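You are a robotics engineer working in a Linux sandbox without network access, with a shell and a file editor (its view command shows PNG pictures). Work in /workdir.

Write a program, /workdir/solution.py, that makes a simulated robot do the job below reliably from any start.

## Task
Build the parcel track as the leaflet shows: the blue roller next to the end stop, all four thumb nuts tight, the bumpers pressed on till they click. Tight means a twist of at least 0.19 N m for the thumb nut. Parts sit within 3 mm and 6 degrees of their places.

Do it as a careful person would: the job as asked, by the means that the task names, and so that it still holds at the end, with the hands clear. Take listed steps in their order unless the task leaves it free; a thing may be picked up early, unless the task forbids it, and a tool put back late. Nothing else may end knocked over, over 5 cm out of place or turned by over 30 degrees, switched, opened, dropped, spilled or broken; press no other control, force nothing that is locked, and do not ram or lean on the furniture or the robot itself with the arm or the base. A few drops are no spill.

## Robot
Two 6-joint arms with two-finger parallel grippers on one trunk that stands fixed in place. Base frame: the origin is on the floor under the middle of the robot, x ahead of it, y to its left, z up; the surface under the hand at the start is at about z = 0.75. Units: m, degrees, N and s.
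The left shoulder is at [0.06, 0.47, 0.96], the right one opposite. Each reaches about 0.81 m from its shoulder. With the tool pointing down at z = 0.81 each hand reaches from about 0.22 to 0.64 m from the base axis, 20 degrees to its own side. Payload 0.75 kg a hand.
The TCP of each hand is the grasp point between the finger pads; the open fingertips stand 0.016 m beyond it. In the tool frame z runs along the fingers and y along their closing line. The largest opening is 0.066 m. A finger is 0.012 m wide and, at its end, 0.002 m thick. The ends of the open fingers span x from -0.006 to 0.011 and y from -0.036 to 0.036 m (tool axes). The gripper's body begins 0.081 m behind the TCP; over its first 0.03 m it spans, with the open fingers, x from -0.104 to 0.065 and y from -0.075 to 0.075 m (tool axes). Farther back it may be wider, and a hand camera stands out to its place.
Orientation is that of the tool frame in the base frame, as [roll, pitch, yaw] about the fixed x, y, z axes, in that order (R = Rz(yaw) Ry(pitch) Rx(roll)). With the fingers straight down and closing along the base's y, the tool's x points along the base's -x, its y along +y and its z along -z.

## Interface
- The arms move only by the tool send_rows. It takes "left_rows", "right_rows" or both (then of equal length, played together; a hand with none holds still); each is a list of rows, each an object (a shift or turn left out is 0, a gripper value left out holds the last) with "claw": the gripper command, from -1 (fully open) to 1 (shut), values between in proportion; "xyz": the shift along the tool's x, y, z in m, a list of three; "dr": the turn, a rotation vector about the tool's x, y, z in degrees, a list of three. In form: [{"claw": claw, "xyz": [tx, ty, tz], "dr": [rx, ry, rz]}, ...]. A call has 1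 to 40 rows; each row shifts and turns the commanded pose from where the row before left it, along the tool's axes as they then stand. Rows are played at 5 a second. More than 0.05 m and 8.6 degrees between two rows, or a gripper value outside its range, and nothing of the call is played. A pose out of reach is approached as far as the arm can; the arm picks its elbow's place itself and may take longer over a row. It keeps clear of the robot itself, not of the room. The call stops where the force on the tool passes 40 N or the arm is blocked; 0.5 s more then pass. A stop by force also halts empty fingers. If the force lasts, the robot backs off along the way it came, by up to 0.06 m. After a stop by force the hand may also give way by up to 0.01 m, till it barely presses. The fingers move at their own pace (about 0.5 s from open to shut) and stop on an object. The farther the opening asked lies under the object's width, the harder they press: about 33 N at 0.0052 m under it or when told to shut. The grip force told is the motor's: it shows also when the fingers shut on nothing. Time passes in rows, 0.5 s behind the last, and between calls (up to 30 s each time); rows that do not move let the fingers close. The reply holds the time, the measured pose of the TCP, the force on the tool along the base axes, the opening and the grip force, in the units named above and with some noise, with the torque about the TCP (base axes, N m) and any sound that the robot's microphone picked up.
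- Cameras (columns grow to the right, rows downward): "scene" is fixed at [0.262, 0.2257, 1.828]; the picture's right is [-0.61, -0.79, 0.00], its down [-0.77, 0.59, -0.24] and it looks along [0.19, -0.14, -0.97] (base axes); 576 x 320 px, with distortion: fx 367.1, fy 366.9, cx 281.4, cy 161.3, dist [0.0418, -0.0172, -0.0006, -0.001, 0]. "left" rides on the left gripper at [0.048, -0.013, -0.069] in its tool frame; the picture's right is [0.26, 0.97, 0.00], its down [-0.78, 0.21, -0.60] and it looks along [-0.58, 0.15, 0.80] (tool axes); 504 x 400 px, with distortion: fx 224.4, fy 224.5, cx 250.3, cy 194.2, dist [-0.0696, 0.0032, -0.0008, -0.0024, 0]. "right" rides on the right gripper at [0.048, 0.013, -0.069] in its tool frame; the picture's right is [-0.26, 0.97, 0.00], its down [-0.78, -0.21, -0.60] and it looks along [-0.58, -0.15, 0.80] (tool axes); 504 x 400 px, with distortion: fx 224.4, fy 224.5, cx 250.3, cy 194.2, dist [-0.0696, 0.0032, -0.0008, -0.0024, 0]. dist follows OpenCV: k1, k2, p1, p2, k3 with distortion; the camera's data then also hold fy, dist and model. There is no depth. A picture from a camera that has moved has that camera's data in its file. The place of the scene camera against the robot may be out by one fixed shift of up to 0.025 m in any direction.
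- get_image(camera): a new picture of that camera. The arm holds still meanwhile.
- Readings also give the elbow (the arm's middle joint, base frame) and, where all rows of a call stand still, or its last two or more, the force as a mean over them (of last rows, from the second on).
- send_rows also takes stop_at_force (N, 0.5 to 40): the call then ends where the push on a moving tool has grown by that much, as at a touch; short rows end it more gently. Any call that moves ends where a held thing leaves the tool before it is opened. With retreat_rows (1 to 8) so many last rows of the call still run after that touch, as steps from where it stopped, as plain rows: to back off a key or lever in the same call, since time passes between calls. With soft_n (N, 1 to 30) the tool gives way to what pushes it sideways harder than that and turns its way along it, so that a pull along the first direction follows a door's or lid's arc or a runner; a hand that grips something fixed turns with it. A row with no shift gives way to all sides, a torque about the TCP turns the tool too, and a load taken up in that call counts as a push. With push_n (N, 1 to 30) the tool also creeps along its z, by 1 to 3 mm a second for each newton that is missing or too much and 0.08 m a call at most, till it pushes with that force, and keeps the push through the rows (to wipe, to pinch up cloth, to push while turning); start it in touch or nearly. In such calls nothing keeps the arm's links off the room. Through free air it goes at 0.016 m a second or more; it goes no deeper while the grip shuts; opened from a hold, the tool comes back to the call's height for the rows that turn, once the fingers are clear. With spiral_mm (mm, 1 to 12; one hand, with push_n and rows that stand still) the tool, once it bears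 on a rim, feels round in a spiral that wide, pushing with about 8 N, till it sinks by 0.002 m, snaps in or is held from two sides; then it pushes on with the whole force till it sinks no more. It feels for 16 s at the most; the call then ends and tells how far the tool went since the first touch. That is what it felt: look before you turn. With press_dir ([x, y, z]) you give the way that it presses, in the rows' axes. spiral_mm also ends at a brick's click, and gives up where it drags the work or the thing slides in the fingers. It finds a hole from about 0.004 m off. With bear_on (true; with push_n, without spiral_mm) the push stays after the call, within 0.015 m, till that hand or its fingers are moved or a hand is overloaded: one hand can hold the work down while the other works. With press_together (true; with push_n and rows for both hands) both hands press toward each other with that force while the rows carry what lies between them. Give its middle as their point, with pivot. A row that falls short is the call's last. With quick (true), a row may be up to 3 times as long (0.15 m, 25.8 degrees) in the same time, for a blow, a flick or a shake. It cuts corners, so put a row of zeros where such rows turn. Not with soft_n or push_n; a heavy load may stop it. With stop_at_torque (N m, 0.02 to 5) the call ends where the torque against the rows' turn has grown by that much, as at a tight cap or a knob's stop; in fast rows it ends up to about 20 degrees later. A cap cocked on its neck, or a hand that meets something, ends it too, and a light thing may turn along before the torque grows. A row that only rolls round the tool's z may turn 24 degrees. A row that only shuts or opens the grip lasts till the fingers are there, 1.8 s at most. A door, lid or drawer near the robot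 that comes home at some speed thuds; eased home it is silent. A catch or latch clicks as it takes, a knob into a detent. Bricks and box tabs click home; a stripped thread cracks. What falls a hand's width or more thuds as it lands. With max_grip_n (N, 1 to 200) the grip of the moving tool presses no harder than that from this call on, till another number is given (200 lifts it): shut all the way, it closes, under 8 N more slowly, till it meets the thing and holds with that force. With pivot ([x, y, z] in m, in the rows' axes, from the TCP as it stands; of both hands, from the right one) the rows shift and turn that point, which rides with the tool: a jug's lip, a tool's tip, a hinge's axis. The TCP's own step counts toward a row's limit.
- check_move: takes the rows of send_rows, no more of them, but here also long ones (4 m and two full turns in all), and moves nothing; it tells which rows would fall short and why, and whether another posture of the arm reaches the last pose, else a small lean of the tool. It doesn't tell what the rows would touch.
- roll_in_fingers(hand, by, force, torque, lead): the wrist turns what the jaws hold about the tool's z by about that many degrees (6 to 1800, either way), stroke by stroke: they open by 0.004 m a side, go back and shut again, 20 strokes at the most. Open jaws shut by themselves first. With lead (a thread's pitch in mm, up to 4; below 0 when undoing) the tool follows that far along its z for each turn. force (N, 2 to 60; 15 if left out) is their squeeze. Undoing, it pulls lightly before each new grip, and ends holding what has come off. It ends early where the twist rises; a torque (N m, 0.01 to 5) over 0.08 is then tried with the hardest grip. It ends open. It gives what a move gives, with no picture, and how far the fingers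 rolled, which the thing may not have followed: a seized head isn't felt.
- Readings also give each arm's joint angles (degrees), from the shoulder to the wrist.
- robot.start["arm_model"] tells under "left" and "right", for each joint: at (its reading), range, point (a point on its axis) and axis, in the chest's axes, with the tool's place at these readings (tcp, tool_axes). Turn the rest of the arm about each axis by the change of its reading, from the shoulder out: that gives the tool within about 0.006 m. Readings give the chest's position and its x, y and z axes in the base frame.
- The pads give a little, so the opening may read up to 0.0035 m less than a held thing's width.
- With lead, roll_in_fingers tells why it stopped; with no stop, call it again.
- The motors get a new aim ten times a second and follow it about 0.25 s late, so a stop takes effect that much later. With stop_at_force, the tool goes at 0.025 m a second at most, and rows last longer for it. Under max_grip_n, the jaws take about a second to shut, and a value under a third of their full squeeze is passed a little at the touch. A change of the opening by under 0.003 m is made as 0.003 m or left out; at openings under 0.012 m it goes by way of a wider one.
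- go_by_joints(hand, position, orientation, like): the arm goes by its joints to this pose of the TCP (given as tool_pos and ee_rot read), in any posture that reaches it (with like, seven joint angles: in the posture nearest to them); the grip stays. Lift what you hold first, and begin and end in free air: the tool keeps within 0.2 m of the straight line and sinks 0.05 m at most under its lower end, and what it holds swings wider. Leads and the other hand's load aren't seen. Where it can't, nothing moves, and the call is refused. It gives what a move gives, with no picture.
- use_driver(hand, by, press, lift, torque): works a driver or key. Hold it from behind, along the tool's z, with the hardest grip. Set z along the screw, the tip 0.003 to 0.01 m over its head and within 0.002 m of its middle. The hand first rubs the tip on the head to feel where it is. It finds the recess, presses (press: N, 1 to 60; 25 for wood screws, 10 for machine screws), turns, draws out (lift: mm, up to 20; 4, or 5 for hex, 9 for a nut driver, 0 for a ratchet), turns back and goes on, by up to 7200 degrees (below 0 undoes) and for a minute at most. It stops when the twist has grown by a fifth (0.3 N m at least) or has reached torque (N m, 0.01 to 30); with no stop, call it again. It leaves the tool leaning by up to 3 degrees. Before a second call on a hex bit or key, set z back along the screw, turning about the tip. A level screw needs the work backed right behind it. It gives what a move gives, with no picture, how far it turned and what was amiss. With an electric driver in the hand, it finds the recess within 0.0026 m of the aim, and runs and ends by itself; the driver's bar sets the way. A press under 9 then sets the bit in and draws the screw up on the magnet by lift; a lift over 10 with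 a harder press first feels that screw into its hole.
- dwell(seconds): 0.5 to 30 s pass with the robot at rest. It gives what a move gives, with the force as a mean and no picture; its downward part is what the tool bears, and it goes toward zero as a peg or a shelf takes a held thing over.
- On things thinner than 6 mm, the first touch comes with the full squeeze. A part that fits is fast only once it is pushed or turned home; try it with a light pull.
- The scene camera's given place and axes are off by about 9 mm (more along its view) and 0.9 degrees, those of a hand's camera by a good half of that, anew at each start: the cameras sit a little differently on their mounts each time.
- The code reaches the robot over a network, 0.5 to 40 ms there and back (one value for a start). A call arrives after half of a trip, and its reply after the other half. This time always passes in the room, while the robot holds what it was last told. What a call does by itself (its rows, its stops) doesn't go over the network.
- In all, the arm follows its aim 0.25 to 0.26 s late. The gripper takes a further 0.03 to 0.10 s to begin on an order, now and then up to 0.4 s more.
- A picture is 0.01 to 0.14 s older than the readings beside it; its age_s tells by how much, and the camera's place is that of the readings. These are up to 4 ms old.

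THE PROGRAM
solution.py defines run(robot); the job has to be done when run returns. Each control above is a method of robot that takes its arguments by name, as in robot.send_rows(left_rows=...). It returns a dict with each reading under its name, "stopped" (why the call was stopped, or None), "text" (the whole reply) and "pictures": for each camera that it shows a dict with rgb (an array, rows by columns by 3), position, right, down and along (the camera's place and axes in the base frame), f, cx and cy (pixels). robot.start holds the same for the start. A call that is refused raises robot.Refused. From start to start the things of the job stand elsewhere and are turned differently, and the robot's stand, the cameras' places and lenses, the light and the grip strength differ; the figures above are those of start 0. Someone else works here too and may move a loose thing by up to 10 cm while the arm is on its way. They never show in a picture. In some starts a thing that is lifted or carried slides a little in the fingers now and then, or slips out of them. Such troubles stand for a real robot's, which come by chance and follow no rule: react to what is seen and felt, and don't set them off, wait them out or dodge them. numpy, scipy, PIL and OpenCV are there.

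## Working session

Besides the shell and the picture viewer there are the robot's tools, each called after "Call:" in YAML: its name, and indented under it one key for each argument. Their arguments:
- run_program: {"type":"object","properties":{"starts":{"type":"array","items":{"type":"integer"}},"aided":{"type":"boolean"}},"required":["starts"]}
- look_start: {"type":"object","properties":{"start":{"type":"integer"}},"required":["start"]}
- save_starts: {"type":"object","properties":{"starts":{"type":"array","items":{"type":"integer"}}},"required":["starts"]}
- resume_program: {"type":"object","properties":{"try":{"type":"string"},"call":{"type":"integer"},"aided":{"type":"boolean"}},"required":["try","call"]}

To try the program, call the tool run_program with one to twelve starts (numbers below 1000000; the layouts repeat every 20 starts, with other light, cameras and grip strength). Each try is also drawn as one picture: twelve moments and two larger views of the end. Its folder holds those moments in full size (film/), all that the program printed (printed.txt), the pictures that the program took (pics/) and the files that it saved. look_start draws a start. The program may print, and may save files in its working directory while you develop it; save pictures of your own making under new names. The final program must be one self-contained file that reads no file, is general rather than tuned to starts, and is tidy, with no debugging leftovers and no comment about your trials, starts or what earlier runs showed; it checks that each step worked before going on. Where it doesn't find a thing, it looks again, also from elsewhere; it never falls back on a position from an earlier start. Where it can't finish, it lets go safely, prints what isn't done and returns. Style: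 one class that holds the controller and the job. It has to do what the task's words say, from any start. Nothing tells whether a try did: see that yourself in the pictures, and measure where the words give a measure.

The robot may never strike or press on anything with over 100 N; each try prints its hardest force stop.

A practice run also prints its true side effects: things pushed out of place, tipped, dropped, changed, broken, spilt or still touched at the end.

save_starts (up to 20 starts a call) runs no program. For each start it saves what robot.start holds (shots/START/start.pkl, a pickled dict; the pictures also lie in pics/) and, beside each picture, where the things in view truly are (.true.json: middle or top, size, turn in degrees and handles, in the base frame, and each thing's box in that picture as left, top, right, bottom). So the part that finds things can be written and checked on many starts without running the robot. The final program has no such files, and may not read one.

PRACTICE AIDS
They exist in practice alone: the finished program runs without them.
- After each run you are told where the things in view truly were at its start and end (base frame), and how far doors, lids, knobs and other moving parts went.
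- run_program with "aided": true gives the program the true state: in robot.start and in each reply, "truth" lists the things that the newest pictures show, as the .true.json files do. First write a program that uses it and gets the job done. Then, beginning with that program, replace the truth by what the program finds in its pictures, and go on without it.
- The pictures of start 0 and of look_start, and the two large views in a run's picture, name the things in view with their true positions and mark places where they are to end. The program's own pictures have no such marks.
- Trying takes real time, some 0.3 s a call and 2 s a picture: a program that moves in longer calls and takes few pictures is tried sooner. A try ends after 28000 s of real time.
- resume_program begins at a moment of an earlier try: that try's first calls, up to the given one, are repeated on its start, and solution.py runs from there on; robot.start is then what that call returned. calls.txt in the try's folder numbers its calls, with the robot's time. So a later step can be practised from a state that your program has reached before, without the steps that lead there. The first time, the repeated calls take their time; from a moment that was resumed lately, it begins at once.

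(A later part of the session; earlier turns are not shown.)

```bash
cd /workdir && ls && wc -l src/*.py && cat mk.sh && cat src/a_geom.py src/b_arm.py
```

```text
ba.py
crop.py
dev.py
dev2.py
dev3.py
e1.py
e2.py
e3.py
e4.py
e5.py
e6.py
e7.py
e8.py
e9.py
ed.py
fake.py
geo.py
lg.sh
lib0.py
mk.sh
mont.py
p1.py
p2.py
p3.py
p4.py
p5.py
pics
runs
shots
solution.py
src
start0
t1.py
t10.py
t11.py
t12.py
t13.py
t14.py
t15.py
t16.py
t17.py
t2.py
t20.py
t21.py
t22.py
t23.py
t24.py
t25.py
t26.py
t27.py
t28.py
t29.py
t3.py
t30.py
t31.py
t32.py
t33.py
t34.py
t35.py
t36.py
t37.py
t4.py
t5.py
t6.py
t7.py
t8.py
t9.py
v
   75 src/a_geom.py
   97 src/b_arm.py
  342 src/c_vision.py
  103 src/d_parts.py
  399 src/e_core.py
  335 src/f_job.py
   24 src/g_nuts.py
   76 src/x_dev.py
 1451 total
#!/bin/bash
# mk.sh experiment.py [checkpoint.pkl]
cd /workdir; cat src/a_geom.py src/c_vision.py src/b_arm.py src/d_parts.py src/e_core.py src/f_job.py src/g_*.py src/x_dev.py $1 > solution.py 2>/dev/null
[ -n "$2" ] && python3 -c "
import base64,zlib,pickle,sys
b=open('$2','rb').read();print('\nSTATE=%r'%base64.b64encode(zlib.compress(b)).decode());print('resume at call',pickle.loads(b)['calls'],file=sys.stderr)" >> solution.py
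python3 -c "import ast;ast.parse(open('solution.py').read())"
import itertools

import cv2
import numpy as np
from scipy.linalg import block_diag
from scipy.spatial import ConvexHull
from scipy.spatial.transform import Rotation

EX, EY, EZ = np.eye(3)


# ---------------------------------------------------------------- rigid motions

def cheapest(option):
    return option[0]


def unit(v):
    return np.asarray(v, float) / np.linalg.norm(v)


def turn(axis, degrees):
    return Rotation.from_rotvec(unit(axis) * np.radians(degrees)).as_matrix()


def pose(position=(0, 0, 0), rotation=None):
    T = np.eye(4)
    T[:3, 3] = position
    if rotation is not None:
        T[:3, :3] = rotation
    return T


def inverse(T):
    return pose(-T[:3, :3].T @ T[:3, 3], T[:3, :3].T)


def carry(T, points):
    return np.asarray(points, float) @ T[:3, :3].T + T[:3, 3]


def rotvec(R):
    return Rotation.from_matrix(R).as_rotvec()


def motion(twist, centre=(0, 0, 0)):
    """The motion that turns by twist[3:] (rad) about centre and then shifts by twist[:3]."""
    R = Rotation.from_rotvec(twist[3:]).as_matrix()
    return pose(twist[:3] + np.asarray(centre) - R @ np.asarray(centre), R)


def difference(A, B):
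    """The twist about B's origin that takes pose B to pose A."""
    return np.r_[A[:3, 3] - B[:3, 3], rotvec(A[:3, :3] @ B[:3, :3].T)]


def lever(arm):
    """Maps a twist about one point to the same twist about a point that lies arm away."""
    L = np.eye(6)
    L[:3, 3:] = np.cross(np.eye(3), arm).T
    return L


def raised(T, height):
    return pose((0, 0, height)) @ T


def spread(mm, degrees, axes=np.eye(3)):
    """Covariance of a twist from its standard deviations along and about the given axes."""
    C = np.zeros((6, 6))
    C[:3, :3] = axes @ np.diag((np.ones(3) * mm / 1000) ** 2) @ axes.T
    C[3:, 3:] = axes @ np.diag(np.radians(np.ones(3) * degrees) ** 2) @ axes.T
    return C


# ---------------------------------------------------------------- arm

HANDS = ("left", "right")
SIDE = {"left": 1, "right": -1}
SENSE = {"left": np.array([-1, 1, 1, -1, 1, -1]), "right": np.ones(6)}
UPPER_ARM, FOREARM, WRIST = np.array([0.05955, 0, 0.3]), 0.3, 0.1998
REACH = 0.6015
DOWN = np.diag([-1.0, 1.0, -1.0])
JOINT_RANGE = np.radians([[-100, -60, 14, -150, 6, -168], [100, 68, 160, 150, 120, 168]])
STIFFNESS = np.array([100, 265, 227, 20, 40, 15.0])
DEAD_ZONE = np.radians([0.03, 0.03, 0.05, 0.1, 0.07, 0.15])


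def other(hand):
    return HANDS[hand == HANDS[0]]


def shoulder(hand):
    return pose((0.06, 0.47 * SIDE[hand], 0.96))


def about_y(angle):
    c, s = np.cos(angle), np.sin(angle)
    return np.array([[c, 0, s], [0, 1, 0], [-s, 0, c]])


def about_z(angle):
    c, s = np.cos(angle), np.sin(angle)
    return np.array([[c, -s, 0], [s, c, 0], [0, 0, 1]])


def chain(q):
    """The tool's pose from the shoulder, and the twist that each joint gives it."""
    upper = about_z(q[0]) @ about_y(q[1])
    fore = upper @ about_y(q[2]) @ about_z(q[3])
    tool = fore @ about_y(q[4]) @ about_z(q[5])
    elbow = upper @ UPPER_ARM
    wrist = elbow + FOREARM * fore[:, 2]
    tip = wrist + WRIST * tool[:, 2]
    axes = np.array([EZ, upper[:, 1], upper[:, 1], fore[:, 2], fore[:, 1], tool[:, 2]])
    levers = np.array([tip, tip, tip - elbow, tip - wrist, tip - wrist, tip - wrist])
    return pose(tip, tool), np.vstack([np.cross(axes, levers).T, axes.T])


def joints_for(T):
    """Joint angles for a tool pose given from the shoulder, elbow up; None where it is out of reach."""
    w = T[:3, 3] - WRIST * T[:3, 2]
    upper, crook = np.linalg.norm(UPPER_ARM), np.arctan2(UPPER_ARM[0], UPPER_ARM[2])
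    cosine = (w @ w - upper ** 2 - FOREARM ** 2) / (2 * upper * FOREARM)
    if w @ w > REACH ** 2 or cosine < -1:
        return None
    bend = np.arccos(cosine)
    waist = np.arctan2(w[1], w[0])
    lift = np.arctan2(np.hypot(w[0], w[1]), w[2]) - np.arctan2(FOREARM * np.sin(bend), upper + FOREARM * cosine)
    M = (about_z(waist) @ about_y(lift + bend)).T @ T[:3, :3]
    return np.array([waist, lift - crook, bend + crook, np.arctan2(M[1, 2], M[0, 2]),
                     np.arccos(np.clip(M[2, 2], -1, 1)), np.arctan2(M[2, 1], -M[2, 0])])


def friction_band(q):
    """How far each joint rests from its command after it has risen (first row) and fallen (second row)."""
    load = -chain(q)[1][2]
    return np.radians([(-0.11, -0.4, -0.3, -0.15, -0.13, -0.12) + load * (0, 1.45, 1.5, 4.5, 1.5, 0),
                       (0.14, 0.15, 0.0, 0.08, 0.12, 0.1) + load * (0, 3.5, 2.6, 4.5, 1.5, 0)])


def finger(side, opening):
    """One finger in the tool's frame; only the sharp outline near its tip counts as edges."""
    def placed(mm):
        return np.array(mm, float) / 1000 * (1, side, 1) + (0, side * opening / 2, 0)

    heel, toe, back = (-2.2, 0, 16), (7.1, 0, 16), (7.1, 3.1, 16)
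    wedge = polyhedron(placed([heel, toe, back, (-2.2, 2, 16), (-25.5, 6.35, -50), (-25.5, 18, -50),
                               (15.65, 20.3, -25), (15.65, 5, -25), (12, 7, -50), (12, 24, -50)]), "robot", edges=False)
    lines = [placed(line) for line in ((heel, (-16.2, 3.8, -23.6)), (heel, toe), (back, (13.9, 16.9, -16.8)))]
    wedge["points"] = np.vstack([np.linspace(a, b, n)[1:-1] for (a, b), n in zip(lines, (42, 14, 42))])
    wedge["tangents"] = np.vstack([[unit(b - a)] * n for (a, b), n in zip(lines, (40, 12, 40))])
    section = ((15.65, -25), (21.5, -42), (24, -50), (21, -58), (12, -85), (-24, -85), (-28, -58), (-25.5, -50))
    root = polyhedron(placed([(x, y, z) for x, z in section for y in (2 - z / 11, 20.3 if z > -30 else 27)]),
                      "robot", edges=False)
    return [wedge, root]


def palm(hand):
    """Finger rail, motor housing, the block on its back, and the hand camera on its bracket, in the tool's frame."""
    y = -13 * SIDE[hand]
    spans = [((-32, 28), (-75, 75), (-115, -81)), ((-36, 32), (-40, 40), (-200, -115)),
             ((-104, -36), (-27, 27), (-135, -81)), ((26, 52), (y - 6, y + 6), (-94, -78))]
    R = turn(EZ, -15 * SIDE[hand]) @ turn(EY, -37)
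    camera = (48, y, -69) + np.array(list(itertools.product((-9, 9), (-9, 9), (-18, -0.5)))) @ R.T
    return ([box(*(np.array(span) / 1000), "robot", edges=False) for span in spans]
            + [polyhedron(camera / 1000, "robot", edges=False)])


FINGER_SKIN, PALM_SKIN = skin(finger(1, 0), 0.0035), {hand: skin(palm(hand), 0.008) for hand in HANDS}
```

```bash
cd /workdir && cat src/e_core.py
```

```text
# ---------------------------------------------------------------- controller and job

SLACK = np.radians([0.1, 0.15, 0.2, 0.35, 0.3, 0.35])
SLIP, SHOVE = spread((5, 0.5, 4), (1, 8, 1)), spread((6, 6, 0.2), (0.2, 0.2, 5))
CELL, MARGINS = 0.0015, (0.0015, 0.003, 0.006, 0.012)
MAP_CORNER, MAP_SHAPE = np.array([0.0, -0.75]), (680, 1000)


class ParcelTrack:
    """Builds the parcel track.

    One Kalman filter holds the errors of both arms and of all cameras together with the poses of the frame and
    the parts; every picture is matched against the parts' edges and refines it. The arms are driven joint by
    joint with their friction allowed for. A step that fails raises RuntimeError."""

    def __init__(self, robot):
        self.robot = robot
        self.bodies, self.cov = {}, np.zeros((0, 0))
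        self.q, self.aim, self.command, self.opening, self.claw, self.mount = {}, {}, {}, {}, {}, {}
        self.bias = {hand: np.zeros((2, 6)) for hand in HANDS}
        self.held = dict.fromkeys(HANDS)
        self.heard = ""
        self.bench = bench_solids()
        self.read(robot.start)
        for hand in HANDS:
            given = make_view(robot.start["pictures"][hand])["given"]
            self.mount[hand] = inverse(self.reading(robot.start, hand)) @ given
            self.add(hand + " base", None, shoulder(hand), spread(2, 0.3))
            self.add(hand, hand + " base", None, np.diag(np.r_[np.radians([1.5, 1.5, 1.5, 3, 2, 3.5]), SLACK] ** 2), offset=np.zeros(12))
            self.add(hand + " camera", hand, self.mount[hand], spread(4.5, 0.4))
            self.claw[hand] = -1.0
        self.add("scene camera", None, make_view(robot.start["pictures"]["scene"])["given"], spread(12, 0.8))

    # ------------------------------------------------------------ where things are

    def add(self, name, parent, T, cov, **more):
        span = slice(len(self.cov), len(self.cov) + len(cov))
        self.cov = block_diag(self.cov, cov)
        self.bodies[name] = dict(parent=parent, pose=T, span=span, **more)

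    def put(self, name, parent, T, mm, degrees, axes=np.eye(3)):
        """Forget what was known of a part; it is now at T on parent, give or take so much along the axes."""
        body, P = self.bodies[name], self.where(parent)
        cov = spread(mm, degrees, P[:3, :3].T @ axes)
        spins = KINDS[body["kind"]]["spins"]
        if spins is not None:
            axis = P[:3, :3].T @ T[:3, :3] @ spins
            keep = block_diag(np.eye(3), np.eye(3) - np.outer(axis, axis))
            cov = keep @ cov @ keep
        self.cov[body["span"]] = self.cov[:, body["span"]] = 0
        self.cov[body["span"], body["span"]] = cov
        body.update(parent=parent, pose=inverse(P) @ T)

    def locate(self, name):
        """A body's pose in the room, and how the filter's errors move it."""
        if name is None:
            return np.eye(4), np.zeros((6, len(self.cov)))
        body = self.bodies[name]
        P, G = self.locate(body["parent"])
        local, own = body["pose"], np.eye(6)
        if name in HANDS:
            local, J = chain(self.q[name] + self.offset(name))
            own = np.hstack([J, J])
        T = P @ local
        G = lever(T[:3, 3] - P[:3, 3]) @ G
        G[:, body["span"]] += block_diag(P[:3, :3], P[:3, :3]) @ own
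        return T, G

    def where(self, name):
        return self.locate(name)[0]

    def offset(self, hand):
        return self.bodies[hand]["offset"].reshape(2, 6).sum(0)

    def tool_at(self, hand, q):
        return self.bodies[hand + " base"]["pose"] @ chain(q + self.offset(hand))[0]

    def solve(self, hand, T):
        """The joint readings at which the tool truly is at T, or None."""
        q = joints_for(inverse(self.bodies[hand + " base"]["pose"]) @ T)
        if q is not None:
            q = q - self.offset(hand)
            if (q > JOINT_RANGE[0]).all() and (q < JOINT_RANGE[1]).all():
                return q

    def parts(self, *kinds):
        return [name for name, body in self.bodies.items()
                if body.get("kind") in (kinds or KINDS) and not body.get("lost")]

    def ends(self, name):
        """The two points of a part, in its own axes, at which it meets the frame."""
        return np.outer((-1, 1), EX) * min(STUD_Y, KINDS[self.bodies[name]["kind"]]["size"][0] / 2)

    def things(self, without=()):
        names = [name for name in ["frame"] * ("frame" in self.bodies) + self.parts() if name not in without]
        return [(self.bodies[name]["solids"], self.where(name)) for name in names]

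    def gripper(self, hand):
        return finger(1, self.opening[hand]) + finger(-1, self.opening[hand]) + palm(hand)

    # ------------------------------------------------------------ seeing

    def picture(self, eye):
        """A new picture, with a mask over what the grippers hide."""
        view = make_view(self.robot.get_image(camera=eye)["pictures"][eye])
        if eye in HANDS:
            self.follow(eye, self.q[eye], view["given"] @ inverse(self.mount[eye]))
        view.update(name=eye + " camera", robot=np.zeros(view["rgb"].shape[:2], np.uint8),
                    grippers=[(self.gripper(hand), self.where(hand)) for hand in HANDS])
        to_camera = inverse(self.where(view["name"]))
        for solids, T in view["grippers"]:
            for solid in solids:
                corners = carry(to_camera @ T, solid["hull"])
                if (corners[:, 2] > 0.004).all() or len(solid["hull"]) > 8:
                    pixels = project(view, corners[corners[:, 2] > 0.004])
                    if len(pixels) > 2:
                        cv2.fillConvexPoly(view["robot"], cv2.convexHull(np.clip(pixels, -9000, 9000).astype(np.int32)), 1)
        view["robot"] = cv2.dilate(view["robot"], disc(4))
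        return view

    def measure(self, view, name, least=0.4, doubt=None, solids=None, others=None):
        """Match a body's edges in a picture and let the filter learn from it; tells the share that matched.

        doubt is the covariance of a slip or shove, which is believed only where it explains more edges."""
        (camera, Gc), (T, Gt), body = self.locate(view["name"]), self.locate(name), self.bodies[name]
        H, span = Gt - lever(T[:3, 3] - camera[:3, 3]) @ Gc, body["span"]
        prior = H @ self.cov @ H.T + spread(0.15, 0.05)
        view.pop("blind", None)
        if others is None:
            others = self.things([name]) + [(self.bench, self.where("frame"))] + view["grippers"]
            if body["parent"] not in HANDS:
                view["blind"] = view["robot"]
        targets, shifted = [(solids or body["solids"], T)], False
        fit = align(view, camera, targets, others, T[:3, 3], prior)
        if doubt is not None:
            wide = prior + H[:, span] @ doubt @ H[:, span].T
            rival = align(view, camera, targets, others, T[:3, 3], wide)
            shifted = rival["share"] > fit["share"] + 0.12 and rival["count"] > fit["count"] + 6
            fit, prior = (rival, wide) if shifted else (fit, prior)
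        view["fit"] = dict(fit, shifted=shifted)
        if fit["share"] < least or fit["count"] < 14:
            return 0.0
        if shifted:
            self.cov[span, span] += doubt
        gain = self.cov @ H.T @ np.linalg.inv(prior)
        after = np.linalg.inv(np.linalg.inv(prior) + fit["information"])
        self.cov -= gain @ (prior - after) @ gain.T
        self.cov = (self.cov + self.cov.T) / 2
        change = gain @ fit["twist"]
        for body in self.bodies.values():
            if "offset" in body:
                body["offset"] += change[body["span"]]
            else:
                body["pose"] = motion(change[body["span"]], body["pose"][:3, 3]) @ body["pose"]
        return fit["share"]

    def look(self, eye, *names):
        """Take a picture and measure the frame and the named parts in it; tells whether all these parts showed."""
        view = self.picture(eye)
        self.measure(view, "frame")
        return all([self.measure(view, name, doubt=SLIP if name in self.held.values() else SHOVE) for name in names])

    # ------------------------------------------------------------ moving

    @staticmethod
    def reading(reply, hand):
        return pose(reply[hand + "_tool_pos"],
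                    Rotation.from_euler("xyz", reply[hand + "_ee_rot"], degrees=True).as_matrix())

    def follow(self, hand, q, T):
        """Take over joint readings, sharpened by the finer reading T of the tool's pose."""
        tool, J = chain(q)
        weight = np.array([1 / 0.00012] * 3 + [1 / 0.0007] * 3)
        miss = difference(inverse(shoulder(hand)) @ T, tool)
        q = q + np.linalg.lstsq(np.vstack([J * weight[:, None], np.eye(6) / 0.0007]),
                                np.r_[miss * weight, np.zeros(6)], rcond=None)[0]
        if hand in self.bodies:
            body = self.bodies[hand]
            slack = slice(body["span"].start + 6, body["span"].stop)
            fade = np.exp(-np.linalg.norm(q - self.q[hand]) / np.radians(40))
            body["offset"][6:] *= fade
            self.cov[slack] *= fade
            self.cov[:, slack] *= fade
            self.cov[slack, slack] += (1 - fade ** 2) * np.diag(SLACK ** 2)
        self.q[hand] = q

    def read(self, reply):
        for hand in HANDS:
            q = np.radians(np.delete(reply[hand + "_joint angles"], 2)) * SENSE[hand]
            self.follow(hand, q, self.reading(reply, hand))
            self.opening[hand] = reply[hand + "_opening"]
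        self.last = reply
        self.heard += reply["text"].lower()

    def band(self, hand, q):
        return friction_band(q) + self.bias[hand]

    def jump(self, hand, q):
        """Go by joints, which also tells anew what the arm is commanded to."""
        aim = q - self.band(hand, q).mean(0)
        T = shoulder(hand) @ chain(aim)[0]
        self.read(self.robot.go_by_joints(
            hand=hand, position=T[:3, 3].tolist(), like=np.insert(np.degrees(aim) * SENSE[hand], 2, 0).tolist(),
            orientation=Rotation.from_matrix(T[:3, :3]).as_euler("xyz", degrees=True).tolist()))
        self.believe(hand, aim)

    def believe(self, hand, aim):
        self.aim[hand], self.command[hand] = aim, chain(aim)[0]

    def send(self, hand, aims, claws=None, **options):
        """Play joint commands as rows, one or more for each, rounded as the robot rounds them."""
        rows, aim, T = [], self.aim[hand], self.command[hand]
        for goal, claw in zip(aims, claws or [None] * len(aims)):
            whole = difference(chain(goal)[0], chain(aim)[0])
            n = int(max(np.linalg.norm(whole[:3]) / 0.044, np.linalg.norm(whole[3:]) / 0.14)) + 1
            self.claw[hand] = float(self.claw[hand] if claw is None else claw)
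            for aim in np.linspace(aim, goal, n + 1)[1:]:
                step = inverse(T) @ chain(aim)[0] if np.abs(whole).max() > 1e-9 else np.eye(4)
                xyz, dr = np.round(step[:3, 3], 4), np.round(np.degrees(rotvec(step[:3, :3])), 2)
                T = T @ motion(np.r_[xyz, np.radians(dr)])
                rows.append(dict(xyz=xyz.tolist(), dr=dr.tolist(), claw=self.claw[hand]))
        for first in range(0, len(rows), 40):
            self.read(self.robot.send_rows(**{hand + "_rows": rows[first:first + 40]}, **options))
            if self.last["stopped"]:
                self.believe(hand, self.q[hand] - self.band(hand, self.q[hand]).mean(0))
                raise RuntimeError(f"the {hand} arm was stopped: {self.last['stopped']}")
        self.aim[hand], self.command[hand] = aim, T

    def lead(self, hand, path, start=None, aim=None):
        """Commands that drag the joints along a path against their friction, and the way each moved last."""
        at = self.q[hand] if start is None else start
        aim, way, aims = self.aim[hand] if aim is None else aim, np.zeros(6), []
        for q in path:
            moves = np.abs(q - at) > DEAD_ZONE
            turned = np.where(moves, np.sign(q - at), way)
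            low, high = self.band(hand, q)
            lag = np.where(turned > 0, low, high)
            ready = np.where(turned != way, at - lag, aim)
            if len(path) > 1 and not aims and np.abs(ready - aim).max() > 0.004:
                aims.append(ready)
            at, way = np.where(moves, q, at), turned
            aim = np.where(way != 0, at - lag, aim)
            aims.append(aim)
        return aims, way

    def drive(self, hand, path, free=True, claw=None, again=True):
        """Follow a path of joint readings. In free air, a small miss tells the friction, and a large one that
        the robot has cut a command short."""
        aims, way = self.lead(hand, path)
        self.send(hand, aims + aims[-1:], [claw] * (len(aims) + 1))
        miss = self.q[hand] - path[-1]
        if free and np.linalg.norm(chain(path[-1])[1] @ miss * (1, 1, 0.6, 0.25, 0.25, 0.25)) > 0.009:
            self.believe(hand, self.aim[hand] + miss)
            if again:
                self.drive(hand, list(np.linspace(self.q[hand], path[-1], 6)[1:]), again=False)
        elif free:
            self.bias[hand] += miss * (way != 0) * np.where(way > 0, [[0.3], [0.12]], [[0.12], [0.3]])
            self.bias[hand] = np.clip(self.bias[hand], -0.03, 0.03)

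    def line(self, hand, A, B, step):
        """Joint readings along the straight way from pose A to pose B."""
        twist = difference(B, A)
        n = int(max(np.linalg.norm(twist[:3]), 0.2 * np.linalg.norm(twist[3:])) / step) + 1
        path = [self.solve(hand, motion(twist * s, A[:3, 3]) @ A) for s in np.arange(1, n + 1) / n]
        if path[-1] is None:
            raise RuntimeError(f"the {hand} arm cannot reach there")
        return [q for q in path if q is not None]

    def glide(self, hand, T, step=0.008, free=True, claw=None):
        self.drive(hand, self.line(hand, self.where(hand), T, step), free, claw)

    def miss(self, hand, T):
        """How far the fingers, or the ends of what they hold, are from where they would be with the tool at T."""
        points, name = 0.03 * np.array([EX, -EX, EY, -EY]), self.held[hand]
        if name:
            points = carry(self.bodies[name]["pose"], self.ends(name))
        return np.linalg.norm((carry(T, points) - carry(self.where(hand), points)) * (1, 1, 0.3), axis=1).max()

    def settle(self, hand, T, tolerance=0.0012, tries=5):
        """Correct the tool's pose till it is at T."""
        for _ in range(tries):
            if self.miss(hand, T) > tolerance:
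                self.glide(hand, T, 0.005)

    def pressing(self, hand, q, force, torque=(0, 0, 0)):
        """The command with which an arm that is blocked at q bears on its work with a force."""
        give = chain(q)[1].T @ np.r_[force, torque] / STIFFNESS
        low, high = self.band(hand, q)
        return q - (low + high) / 2 + (high - low) / 2 * np.clip(give / 0.003, -1, 1) + give

    def press(self, hand, T, newtons, rows=4):
        q = self.line(hand, T, T, 1)[0]
        aims = list(np.linspace(self.aim[hand], self.pressing(hand, q, -newtons * EZ), rows + 1)[1:])
        self.send(hand, aims + aims[-1:])

    def relax(self, hand):
        """Stop bearing on anything, without moving."""
        self.send(hand, [self.pressing(hand, self.q[hand], np.zeros(3))] * 2)

    def jaws(self, hand, opening, **options):
        claw = float(np.clip(1 - opening / 0.033, -1, 1))
        self.send(hand, [self.aim[hand]] * 3, [claw] * 3, **options)

    # ------------------------------------------------------------ keeping clear

    def relief(self, without=()):
        """Height maps of all that stands on the bench, grown by each of the margins."""
        without = [*without, *self.held.values()]
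        behind = MAP_CORNER[0] + CELL * np.arange(MAP_SHAPE[0]) - self.where("frame")[0, 3]
        profile = np.interp(behind, [0.121, 0.122, 0.151, 0.153, 0.175, 0.28], [0, 0.027, 0.027, 0.105, 0.105, 0.4])
        heights = np.repeat(MAT_TOP + profile[:, None], MAP_SHAPE[1], 1).astype(np.float32)
        for solids, T in self.things(without):
            for solid in solids:
                cells = (carry(T, solid["hull"])[:, :2] - MAP_CORNER) / CELL
                (i, j), (k, m) = np.clip([cells.min(0), cells.max(0) + 2], 0, MAP_SHAPE).astype(int)
                spots = np.moveaxis(np.mgrid[i:k, j:m], 0, -1).reshape(-1, 2) * CELL + MAP_CORNER
                eye = np.r_[T[:2, 3], 100.0]
                rays = np.c_[spots - eye[:2], np.full(len(spots), RAIL_TOP - 100)] / (100 - RAIL_TOP)
                tops = 100 - cast([([solid], T)], eye, rays)[0].reshape(k - i, m - j)
                heights[i:k, j:m] = np.maximum(heights[i:k, j:m], tops)
        return np.stack([cv2.dilate(heights, disc(round(margin / CELL))) + margin for margin in MARGINS], -1)

    @staticmethod
    def intrusion(relief, points):
        """How deep the points reach into each margin."""
        i, j = np.clip(np.round((points[:, :2] - MAP_CORNER) / CELL).astype(int), 0, np.subtract(MAP_SHAPE, 1)).T
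        return np.maximum(relief[i, j] - points[:, 2:], 0).max(0)

    @staticmethod
    def fingers_skin(opening):
        one = FINGER_SKIN + (0, opening / 2, 0)
        return np.vstack([one, one * (1, -1, 1)])

    def effort(self, hand, T, relief=None, opening=0.066):
        """How awkward a tool pose is: stretched arm, strained wrist, tight space. Infinite where it won't do."""
        q = self.solve(hand, T)
        if q is None:
            return np.inf
        bend, roll, pitch, twist = np.degrees(q[2:] + self.offset(hand)[2:]) - (11.2, 0, 0, 0)
        if bend < 18 or pitch < 12 or abs(twist) > 160 or abs(roll) > 135:
            return np.inf
        cost = (max(0, 45 - bend) / 18) ** 2 + (max(0, 40 - pitch) / 15) ** 2 + (twist / 140) ** 6 + (roll / 110) ** 4
        if relief is not None:
            tips = self.intrusion(relief, carry(T, self.fingers_skin(opening)))
            body = self.intrusion(relief, carry(T, PALM_SKIN[hand]))
            if tips[0] > 0.0005 or body[1] > 0:
                return np.inf
            cost += np.minimum(tips / 0.003, 1) @ (0, 2, 0.4, 0) + np.minimum(body / 0.005, 1) @ (0, 0, 3, 1)
        return cost

    def travel(self, hand, T, claw=None):
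        """Take the tool to T over everything in between, no higher than need be."""
        goal = self.solve(hand, T)
        if goal is None:
            raise RuntimeError(f"the {hand} arm cannot reach there")
        start, relief, name = self.where(hand), self.relief(), self.held[hand]
        cloud = [self.fingers_skin(self.opening[hand])[::2], PALM_SKIN[hand]]
        if name:
            cloud.append(carry(self.bodies[name]["pose"], skin(self.bodies[name]["solids"], 0.005)))
        elif claw is not None:
            cloud.append(self.fingers_skin(0.033 * (1 - claw))[::2])
        cloud = np.vstack(cloud)

        def above(A, height):
            A = raised(A, max(0, height - A[2, 3]))
            inward = unit((shoulder(hand)[:3, 3] - A[:3, 3] + WRIST * A[:3, 2]) * (1, 1, 0))
            for shift in np.arange(0, 0.1, 0.004):
                q = self.solve(hand, pose(shift * inward) @ A)
                if q is not None:
                    return q

        def sweep(a, b):
            poses = [self.tool_at(hand, q) for q in np.linspace(a, b, 7)]
            size = sum(max(np.linalg.norm(d[:3]) / 0.03, np.linalg.norm(d[3:]) / 0.1)
                       for d in map(difference, poses[1:], poses))
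            n = int(1.15 * size) + 2
            return [a + (b - a) * (s - np.sin(2 * np.pi * s) / 12) for s in np.arange(1, n + 1) / n]

        for height in min(start[2, 3], T[2, 3]) + np.arange(0, 0.3, 0.012):
            first, second = above(start, height), above(T, height)
            if first is None or second is None:
                continue
            depth = np.array([self.intrusion(relief, carry(self.tool_at(hand, q), cloud))
                              for q in np.linspace(first, second, 2 * len(sweep(first, second)) + 1)])
            short = np.abs(second - first).max() < 0.12
            if not depth[:, 2 if short else 3].any():
                corners = [self.q[hand], first, second, goal]
                legs = [sweep(a, b) for a, b in zip(corners, corners[1:]) if np.abs(b - a).max() > 0.002]
                path = [q for leg in legs for q in leg + leg[-1:]] + [goal]
                return self.drive(hand, path, claw=claw)
        raise RuntimeError(f"the {hand} arm finds no free way")

    def home(self, hand):
        return pose((0.3, 0.56 * SIDE[hand], 0.95), turn(EZ, 15 * SIDE[hand]) @ DOWN)

    def park(self, hand):
        if np.linalg.norm(self.where(hand)[:3, 3] - self.home(hand)[:3, 3]) > 0.05:
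            self.travel(hand, self.home(hand))
```

```bash
cd /workdir && cat src/f_job.py src/g_nuts.py
```

```text
    # ------------------------------------------------------------ finding things

    def find_fingers(self, hand):
        """Find out how the hand camera sits against the fingers."""
        for attempt, opening in enumerate((0.066, 0.04, 0.066, 0.05, 0.066, 0.04)):
            if attempt in (2, 4):
                self.jump(hand, self.solve(hand, self.home(hand) @ pose(rotation=turn(EY, -12 * attempt))))
            self.jaws(hand, opening)
            view = self.picture(hand)
            backdrop = [([box((-9, 9), (-9, 9), (0.3, 0.4), "table", edges=False)], self.where(hand))]
            tips = [finger(side, self.opening[hand])[0] for side in (1, -1)]
            share = self.measure(view, hand, 0.75, solids=tips, others=backdrop)
            if share and attempt % 2:
                return self.jaws(hand, 0.066)
        raise RuntimeError(f"the {hand} camera does not show its fingers")

    def gaze(self, hand, target, distance, heading, pitch):
        """The tool pose from which the hand camera looks at a point past the fingertips."""
        R = turn(EZ, heading) @ turn(EY, -pitch) @ DOWN
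        return pose(target - R @ (self.mount[hand][:3, 3] + distance * unit((-0.3, 0, 1))), R)

    def scan(self, view, solids, height, region, yaws, cell=0.002):
        camera = self.where(view["name"])
        return search(view, camera, solids, height, region, yaws, view["robot"], cell)

    def find_frame(self):
        solids = frame_solids()
        self.add("frame", None, pose((0.55, 0, RAIL_TOP)), np.zeros((6, 6)), solids=solids)
        frame = self.bodies["frame"]
        for eye in ("scene", "left", "right", "scene"):
            if eye in HANDS:
                self.jump(eye, self.solve(eye, pose((0.33, 0.15 * SIDE[eye], 1.03), DOWN)))
            view = self.picture(eye)
            if eye in HANDS:
                self.jump(eye, self.solve(eye, self.home(eye)))
                continue
            for _, T in self.scan(view, solids, RAIL_TOP, ((0.35, 0.75), (-0.25, 0.25)), range(-15, 16, 3), 0.004)[:3]:
                frame["pose"] = T
                self.cov[frame["span"], frame["span"]] = spread((15, 15, 0.2), (0.05, 0.05, 1.5))
                if self.measure(view, "frame", 0.4):
                    return view
        raise RuntimeError("the frame is nowhere to be seen")

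    def spot(self, view, kinds=tuple(KINDS)):
        """Enter the parts of these kinds that show in a picture and that are not known yet."""
        F = self.where("frame")
        region = ((F[0, 3] - 0.29, F[0, 3] + 0.11), (F[1, 3] - 0.45, F[1, 3] + 0.44))
        for kind in sorted(kinds, key=["stop", "guide", "blue", "steel", "bumper", "nut"].index):
            shape = KINDS[kind]
            if len(self.parts(kind)) == shape["count"]:
                continue
            yaws = [0] if shape["spins"] is EZ else range(0, 180, 5 if kind == "guide" else 10)
            for score, T in self.scan(view, shape["solids"], MAT_TOP + shape["size"][2] / 2, region, yaws, 0.0025):
                spine = carry(T, np.outer(np.linspace(-0.4, 0.4, 9), EX) * shape["size"][0])
                sizes = [(0.168, 0.4, 0)] + [KINDS[self.bodies[name]["kind"]]["size"] for name in self.parts()]
                taken = any((np.abs(carry(inverse(level(U, "frame")), spine)[:, :2])
                             < np.array(size[:2]) / 2 + 0.008).all(1).any()
                            for (_, U), size in zip(self.things(), sizes))
                if score > (0.7 if shape["spins"] is EZ else 0.48) and not taken and len(self.parts(kind)) < shape["count"]:
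                    self.enter(kind, T)
                    if kind != "steel" or view["name"] != "scene camera":
                        self.measure(view, self.entered)

    def enter(self, kind, T):
        name = next((name for name, body in self.bodies.items() if body.get("kind") == kind and body["lost"]),
                    f"{kind} {len(self.parts(kind)) + 1}")
        if name not in self.bodies:
            self.add(name, None, T, np.zeros((6, 6)), kind=kind, solids=KINDS[kind]["solids"])
        self.bodies[name].update(lost=False, seat=None)
        self.put(name, None, T, (7, 7, 0.3), (0.3, 0.3, 4))
        self.entered = name

    def learn_arm(self, hand):
        """Look at the frame from several sides, which tells the arm's errors."""
        F, side, seen = self.where("frame"), SIDE[hand], 0
        for x, y, distance, heading, pitch in ((-0.03, 0.03, 0.3, -15, 10), (-0.04, 0.08, 0.2, -55, 5),
                                               (-0.02, 0.1, 0.18, 10, 35), (-0.04, 0.02, 0.17, -45, 40),
                                               (-0.06, 0.13, 0.16, -95, 25)):
            T = self.gaze(hand, carry(F, (x, side * y, 0)), distance, side * heading, pitch)
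            while self.effort(hand, T) > 3 and T[0, 3] > 0.2:
                T = pose((-0.015, 0.008 * side, 0)) @ T
            if self.solve(hand, T) is not None:
                self.travel(hand, T)
                view = self.picture(hand)
                seen += bool(self.measure(view, "frame", 0.45))
        if seen < 2:
            raise RuntimeError(f"the {hand} camera cannot make out the frame")

    def prepare(self):
        for hand in HANDS:
            self.jump(hand, self.solve(hand, self.home(hand)))
        for hand in HANDS:
            self.find_fingers(hand)
        view = self.find_frame()
        for hand in HANDS[::-1]:
            self.learn_arm(hand)
            self.park(hand)
        self.spot(self.picture("scene"))

    # ------------------------------------------------------------ picking and placing

    def grasps(self, kind, passing=False, roll=0):
        """Grasps to choose from, the easiest first; for passing a part on, only such as leave room on it."""
        offsets = dict(stop=(0, 0.025, 0.05), guide=(0, 0.025, 0.045, 0.065), nut=(0,), bumper=(0,)).get(
            kind, (0, 0.012, 0.024, 0.036))
        rises = (0, 0.003) if KINDS[kind]["spins"] is EX else (0,)
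        leans = range(0, 56, 5) if KINDS[kind]["spins"] is EZ else range(0, 51, 10)
        options = [((lean / 35) ** 2 + (offset / 0.03) ** 2 + rise / 0.003, raised(grasp(kind, lean, -offset, r), rise))
                   for lean in leans for offset in offsets for rise in rises for r in {roll, -roll}
                   if not passing or (lean >= 20 and offset >= offsets[2])]
        return sorted(options, key=cheapest)

    def room(self, kind, G=np.eye(4)):
        """The opening with which the fingers come to a part and leave it."""
        return self.width(kind, G) + (0.008 if KINDS[kind]["spins"] is EX else 0.011)

    @staticmethod
    def width(kind, G):
        """How wide a part is between the fingers of a grasp."""
        size = KINDS[kind]["size"]
        return size[1] if KINDS[kind]["spins"] is not None else size[1] * abs(G[1, 1]) + size[2] * abs(G[2, 1])

    def stance(self, hand, kind, T, G, relief):
        """The least awkward way for a hand with grasp G to have a part at T: its effort, and the part's pose."""
        options = []
        for S in variants(kind):
            cost = self.effort(hand, T @ S @ G) + (np.arccos(np.clip(S[2, 2], -1, 1)) / 0.4) ** 2
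            if np.isfinite(cost) and self.solve(hand, T @ S @ raised(G, 0.035)) is not None:
                options.append((cost, T @ S))
        best = (np.inf, None)
        for cost, U in sorted(options, key=cheapest):
            if cost < best[0]:
                cost += self.effort(hand, U @ G, relief, self.room(kind, G)) - self.effort(hand, U @ G)
                best = min(best, (cost, U), key=cheapest)
        return best

    def plan(self, hand, name, places, **which):
        """The best grasp for having a part at all of these places: its effort, itself, and the part's first pose."""
        kind, relief, best = self.bodies[name]["kind"], self.relief([name]), (np.inf, None, None)
        for cost, G in self.grasps(kind, **which):
            for T in places[::-1]:
                if cost < best[0]:
                    more, U = self.stance(hand, kind, T, G, relief)
                    cost += more
            if cost < best[0]:
                best = (cost, G, U)
        return best

    def lying(self, name):
        return level(self.where(name), self.bodies[name]["kind"])

    def holds(self, hand, name):
        width = self.width(self.bodies[name]["kind"], inverse(self.where(name)) @ self.where(hand))
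        return width - 0.0045 < self.opening[hand] < width + 0.003

    def grip(self, hand, name, G, back):
        """From a look at a part, close in on it along back and take it with grasp G."""
        opening = self.room(self.bodies[name]["kind"], G)
        self.glide(hand, self.where(name) @ pose(0.022 * back) @ G, claw=1 - opening / 0.033)
        self.settle(hand, self.where(name) @ pose(0.022 * back) @ G, 0.0015)
        self.glide(hand, self.where(name) @ G, 0.005)
        self.settle(hand, self.where(name) @ G, 0.0012, 3)
        self.jaws(hand, 0)
        if not self.holds(hand, name):
            self.jaws(hand, opening)
            self.glide(hand, self.where(name) @ pose(0.035 * back) @ G)
            raise RuntimeError(f"the grip on {name} failed")

    def pick(self, hand, name, G, U):
        """Pick up a part that lies at U."""
        body = self.bodies[name]
        body["pose"] = inverse(self.where(body["parent"])) @ U
        for _ in range(3):
            self.travel(hand, self.where(name) @ raised(G, 0.035), claw=-1)
            if not self.look(hand, name):
                raise RuntimeError(f"{name} is not where it was")
            if self.miss(hand, self.where(name) @ raised(G, 0.035)) < 0.012:
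                break
        self.grip(hand, name, G, EZ)
        self.attach(hand, name)
        self.glide(hand, raised(self.where(hand), 0.03))

    def meeting(self, giver, name, grip, G):
        """Where a long part can pass from grasp grip to the other hand's grasp G: the effort, the part's pose,
        and the turn between the two hands' ideas of its axes."""
        kind, relief, best = self.bodies[name]["kind"], self.relief([name]), (np.inf, None, None)
        facing = turn(EZ, 180 * (G[0, 3] * grip[0, 3] > 0))
        cloud = np.vstack([self.fingers_skin(0.066), self.fingers_skin(self.room(kind, G)), PALM_SKIN[other(giver)]])
        gripper = finger(1, self.width(kind, grip)) + finger(-1, self.width(kind, grip)) + palm(giver)
        spins = []
        for spin in range(-80, 81, 10) if KINDS[kind]["spins"] is EX else [0]:
            S = pose(rotation=facing @ turn(EX, spin))
            clearance = min(gap(gripper, carry(inverse(grip) @ S @ G @ pose((0, 0, -back)), cloud))
                            for back in (0, 0.02, 0.04))
            spins += [(max(0, 0.025 - clearance) / 0.005, S)] * int(clearance > 0.008)
        surface = skin(KINDS[kind]["solids"], 0.008)
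        for yaw, y, height, x, roll in itertools.product((0, -20, 20), (0, -0.07, 0.07), (0.05, 0.07, 0.09),
                                                         (0.13, 0.17, 0.22), range(-50, 51, 10)):
            R = turn(EZ, yaw + 90 * SIDE[giver] * np.sign(grip[0, 3])) @ turn(EX, roll)
            H = pose((self.where("frame")[0, 3] - x, y, MAT_TOP + height), R)
            base = 15 * height + abs(yaw) / 30 + abs(y) * 7 + 3 * (H @ grip)[2, 1] ** 2
            if base < best[0] and not self.intrusion(relief, carry(H, surface)).any():
                base += self.effort(giver, H @ grip, relief, 0.05)
                for cost, S in spins:
                    cost += base + 3 * (H @ S @ G)[2, 1] ** 2
                    if cost < best[0]:
                        best = min(best, (cost + self.effort(other(giver), H @ S @ G, relief, 0.05), H, S),
                                   key=cheapest)
        return best

    def hand_over(self, giver, taker, name, G):
        """Pass a long part from hand to hand, low over the mat; G is the taker's grasp."""
        body = self.bodies[name]
        grip = inverse(body["pose"])
        cost, H, S = self.meeting(giver, name, grip, G)
        if H is None:
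            raise RuntimeError(f"the hands cannot meet to pass {name} on")
        self.travel(giver, H @ grip)
        self.look(giver, name)
        body["pose"] = body["pose"] @ S
        hover = self.where(name) @ G @ pose((0, 0, -0.04))
        self.travel(taker, pose((0, 0.07 * SIDE[taker], 0)) @ hover, claw=-1)
        self.glide(taker, hover, 0.015)
        if not self.look(taker, name):
            self.glide(taker, pose((0, 0.07 * SIDE[taker], 0)) @ hover, 0.015)
            raise RuntimeError(f"{name} does not show in the other hand")
        self.grip(taker, name, G, -G[:3, 2])
        self.jaws(giver, self.opening[giver] + 0.018)
        self.held[giver] = None
        self.attach(taker, name)
        self.glide(giver, self.where(giver) @ pose((0, 0, -0.035)))
        self.glide(giver, pose((0, 0.07 * SIDE[giver], 0.01)) @ self.where(giver), 0.02)
        self.park(giver)

    def fetch(self, name, goal, hands=HANDS):
        """Get a part into a hand that can bring it to the goal, and tell which that is."""
        kind, here = self.bodies[name]["kind"], self.lying(name)
        direct = {hand: self.plan(hand, name, [here, goal]) for hand in hands}
        hand = min(hands, key=lambda h: direct[h][0])
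        ways = [(direct[hand][0], hand, None)]
        if direct[hand][0] > 4 and KINDS[kind]["spins"] is not EZ:
            for giver, taker in (HANDS, HANDS[::-1]):
                first = self.plan(giver, name, [here], passing=True)
                for roll in (0, 43) if kind == "guide" and first[1] is not None else (0,):
                    second = self.plan(taker, name, [goal], passing=True, roll=roll)
                    cost = first[0] / 2 + second[0] + roll / 15
                    if cost < min(ways, key=cheapest)[0]:
                        cost += self.meeting(giver, name, first[1], second[1])[0] / 3
                        ways.append((cost, taker, (giver, first, second)))
        cost, hand, passing = min(ways, key=cheapest)
        if not np.isfinite(cost):
            raise RuntimeError(f"neither hand can bring {name} to its place")
        picker, first = passing[:2] if passing else (hand, direct[hand])
        self.park(other(picker))
        self.pick(picker, name, *first[1:])
        if passing:
            self.hand_over(picker, hand, name, passing[2][1])
        return hand

    def attach(self, hand, name):
        """The fingers have shut on a part, which centres it and squares it to them."""
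        tool = self.where(hand)
        local = inverse(tool) @ self.where(name)
        axis = EZ if KINDS[self.bodies[name]["kind"]]["spins"] is EZ else EX
        along = local[:3, :3] @ axis
        square = Rotation.align_vectors([along * (1, 0, 1)], [along])[0].as_matrix()
        local = pose(local[:3, 3] * (1, 0, 1), square @ local[:3, :3])
        self.put(name, hand, tool @ local, (1.2, 0.4, 1.2), (0.8, 2, 0.8), tool[:3, :3])
        self.held[hand] = name

    def release(self, hand, name, T, mm=(1.5, 1.5, 0.4), degrees=(0.5, 0.5, 1)):
        """Let go of a part that is to come to rest at T, and draw back."""
        kind, G = self.bodies[name]["kind"], inverse(self.bodies[name]["pose"])
        up = unit(np.cross(self.where(name)[:3, 0], self.where(hand)[:3, 1])) if KINDS[kind]["spins"] is not EZ else EZ
        self.relax(hand)
        self.jaws(hand, self.room(kind, G))
        self.held[hand] = None
        self.put(name, "frame", T, mm, degrees)
        self.glide(hand, pose(0.035 * up * np.sign(up[2])) @ self.where(hand), 0.006)

    def line_up(self, hand, name, seat, entry, U=None):
        """Bring a held part just over its seat; returns the tool's pose for a shift of the part from that seat."""
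        body = self.bodies[name]
        if U is None:
            U = self.stance(hand, body["kind"], self.where("frame") @ seat, inverse(body["pose"]), self.relief())[1]
        if U is None:
            raise RuntimeError(f"the {hand} hand cannot bring {name} to its place")
        turned = inverse(self.where("frame")) @ U

        def over(height, aside=(0, 0)):
            return self.where("frame") @ pose((*aside, height)) @ turned @ inverse(body["pose"])

        self.travel(hand, over(entry + 0.016))
        for _ in range(3):
            self.watch(hand, name)
            if self.miss(hand, over(entry + 0.005)) < 0.002:
                break
            self.glide(hand, over(entry + 0.005), 0.005)
            self.settle(hand, over(entry + 0.005))
        return over

    def watch(self, hand, name, touched=False):
        """Look how a held part sits in the fingers; a touch may have turned it in them."""
        if not self.holds(hand, name):
            raise RuntimeError(f"{name} has slipped out of the {hand} hand")
        body = self.bodies[name]
        if touched:
            swing = lever(body["pose"][:3, 3] - (0, 0, 0.011))
            self.cov[body["span"], body["span"]] += swing @ spread((0.3, 0, 0.3), (0, 2, 0)) @ swing.T
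        return self.look(hand, name)

    def height_over(self, name, seat):
        """How far the higher end of a part is over its seat."""
        ends = carry(inverse(self.where("frame")) @ self.where(name), self.ends(name))
        return ends[:, 2].max() - seat[2, 3]

    def thread(self, hand, name, seat, entry, depth):
        """Start a held part into its seat. Where it lands on the rim, lift it and try a little aside."""
        over = self.line_up(hand, name, seat, entry)
        for attempt in range(14):
            aside = 0.0006 * np.sqrt(attempt) * np.array([np.cos(2.4 * attempt), np.sin(2.4 * attempt)])
            self.settle(hand, over(entry + 0.004, aside))
            self.glide(hand, over(entry - depth - 0.004, aside), 0.004, free=False)
            self.watch(hand, name, touched=True)
            if self.height_over(name, seat) < entry - depth:
                return over
            self.glide(hand, over(entry + 0.008), 0.005)
        raise RuntimeError(f"{name} does not go into its place")

    def insert(self, hand, name, seat, entry, drop=0.0):
        """Put a held part into its seat, letting go of it drop over that."""
        over = self.thread(hand, name, raised(seat, drop), entry - drop, 0.005)
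        self.glide(hand, over(-0.001), 0.003, free=False)
        self.release(hand, name, self.where("frame") @ seat, (1.5, 1.5, 2), (1.5, 1.5, 1))
        return self.look(hand, name)

    # ------------------------------------------------------------ nuts and bumpers

    def arc(self, hand, centre, G, relief):
        """The longest clockwise stroke that grasp G can make about an upright axis: its cost and two headings."""
        headings, room = np.arange(0, -360, -5), self.room("nut")
        costs = np.array([self.effort(hand, pose(centre, turn(EZ, a)) @ G, relief, room) for a in headings])
        runs = [(24 / (steps + 1) + part.mean() / 4, headings[first], headings[first] - 5 * steps)
                for first in np.flatnonzero(np.isfinite(costs)) for steps in range(4, 32)
                for part in [np.take(costs, range(first, first + steps + 1), mode="wrap")]]
        return min(runs, default=(np.inf, 0, 0))

    def swing(self, hand, centre, G, first, last, sink=0.0, free=True):
        """Take the tool round an upright axis from one heading to another, sinking meanwhile."""
        steps = np.linspace(0, 1, int(abs(last - first) / 7) + 2)[1:]
        path = [self.solve(hand, pose(centre - s * sink * EZ, turn(EZ, first + s * (last - first))) @ G) for s in steps]
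        if any(q is None for q in path):
            raise RuntimeError(f"the {hand} arm cannot make the stroke")
        self.drive(hand, path, free)

    def twist(self, hand):
        """The clockwise twist about the upright that the hand exerts, from the load on its last joint."""
        along = self.reading(self.last, hand)[:3, 2]
        return along @ self.last[hand + "_torque"] / along[2]
```

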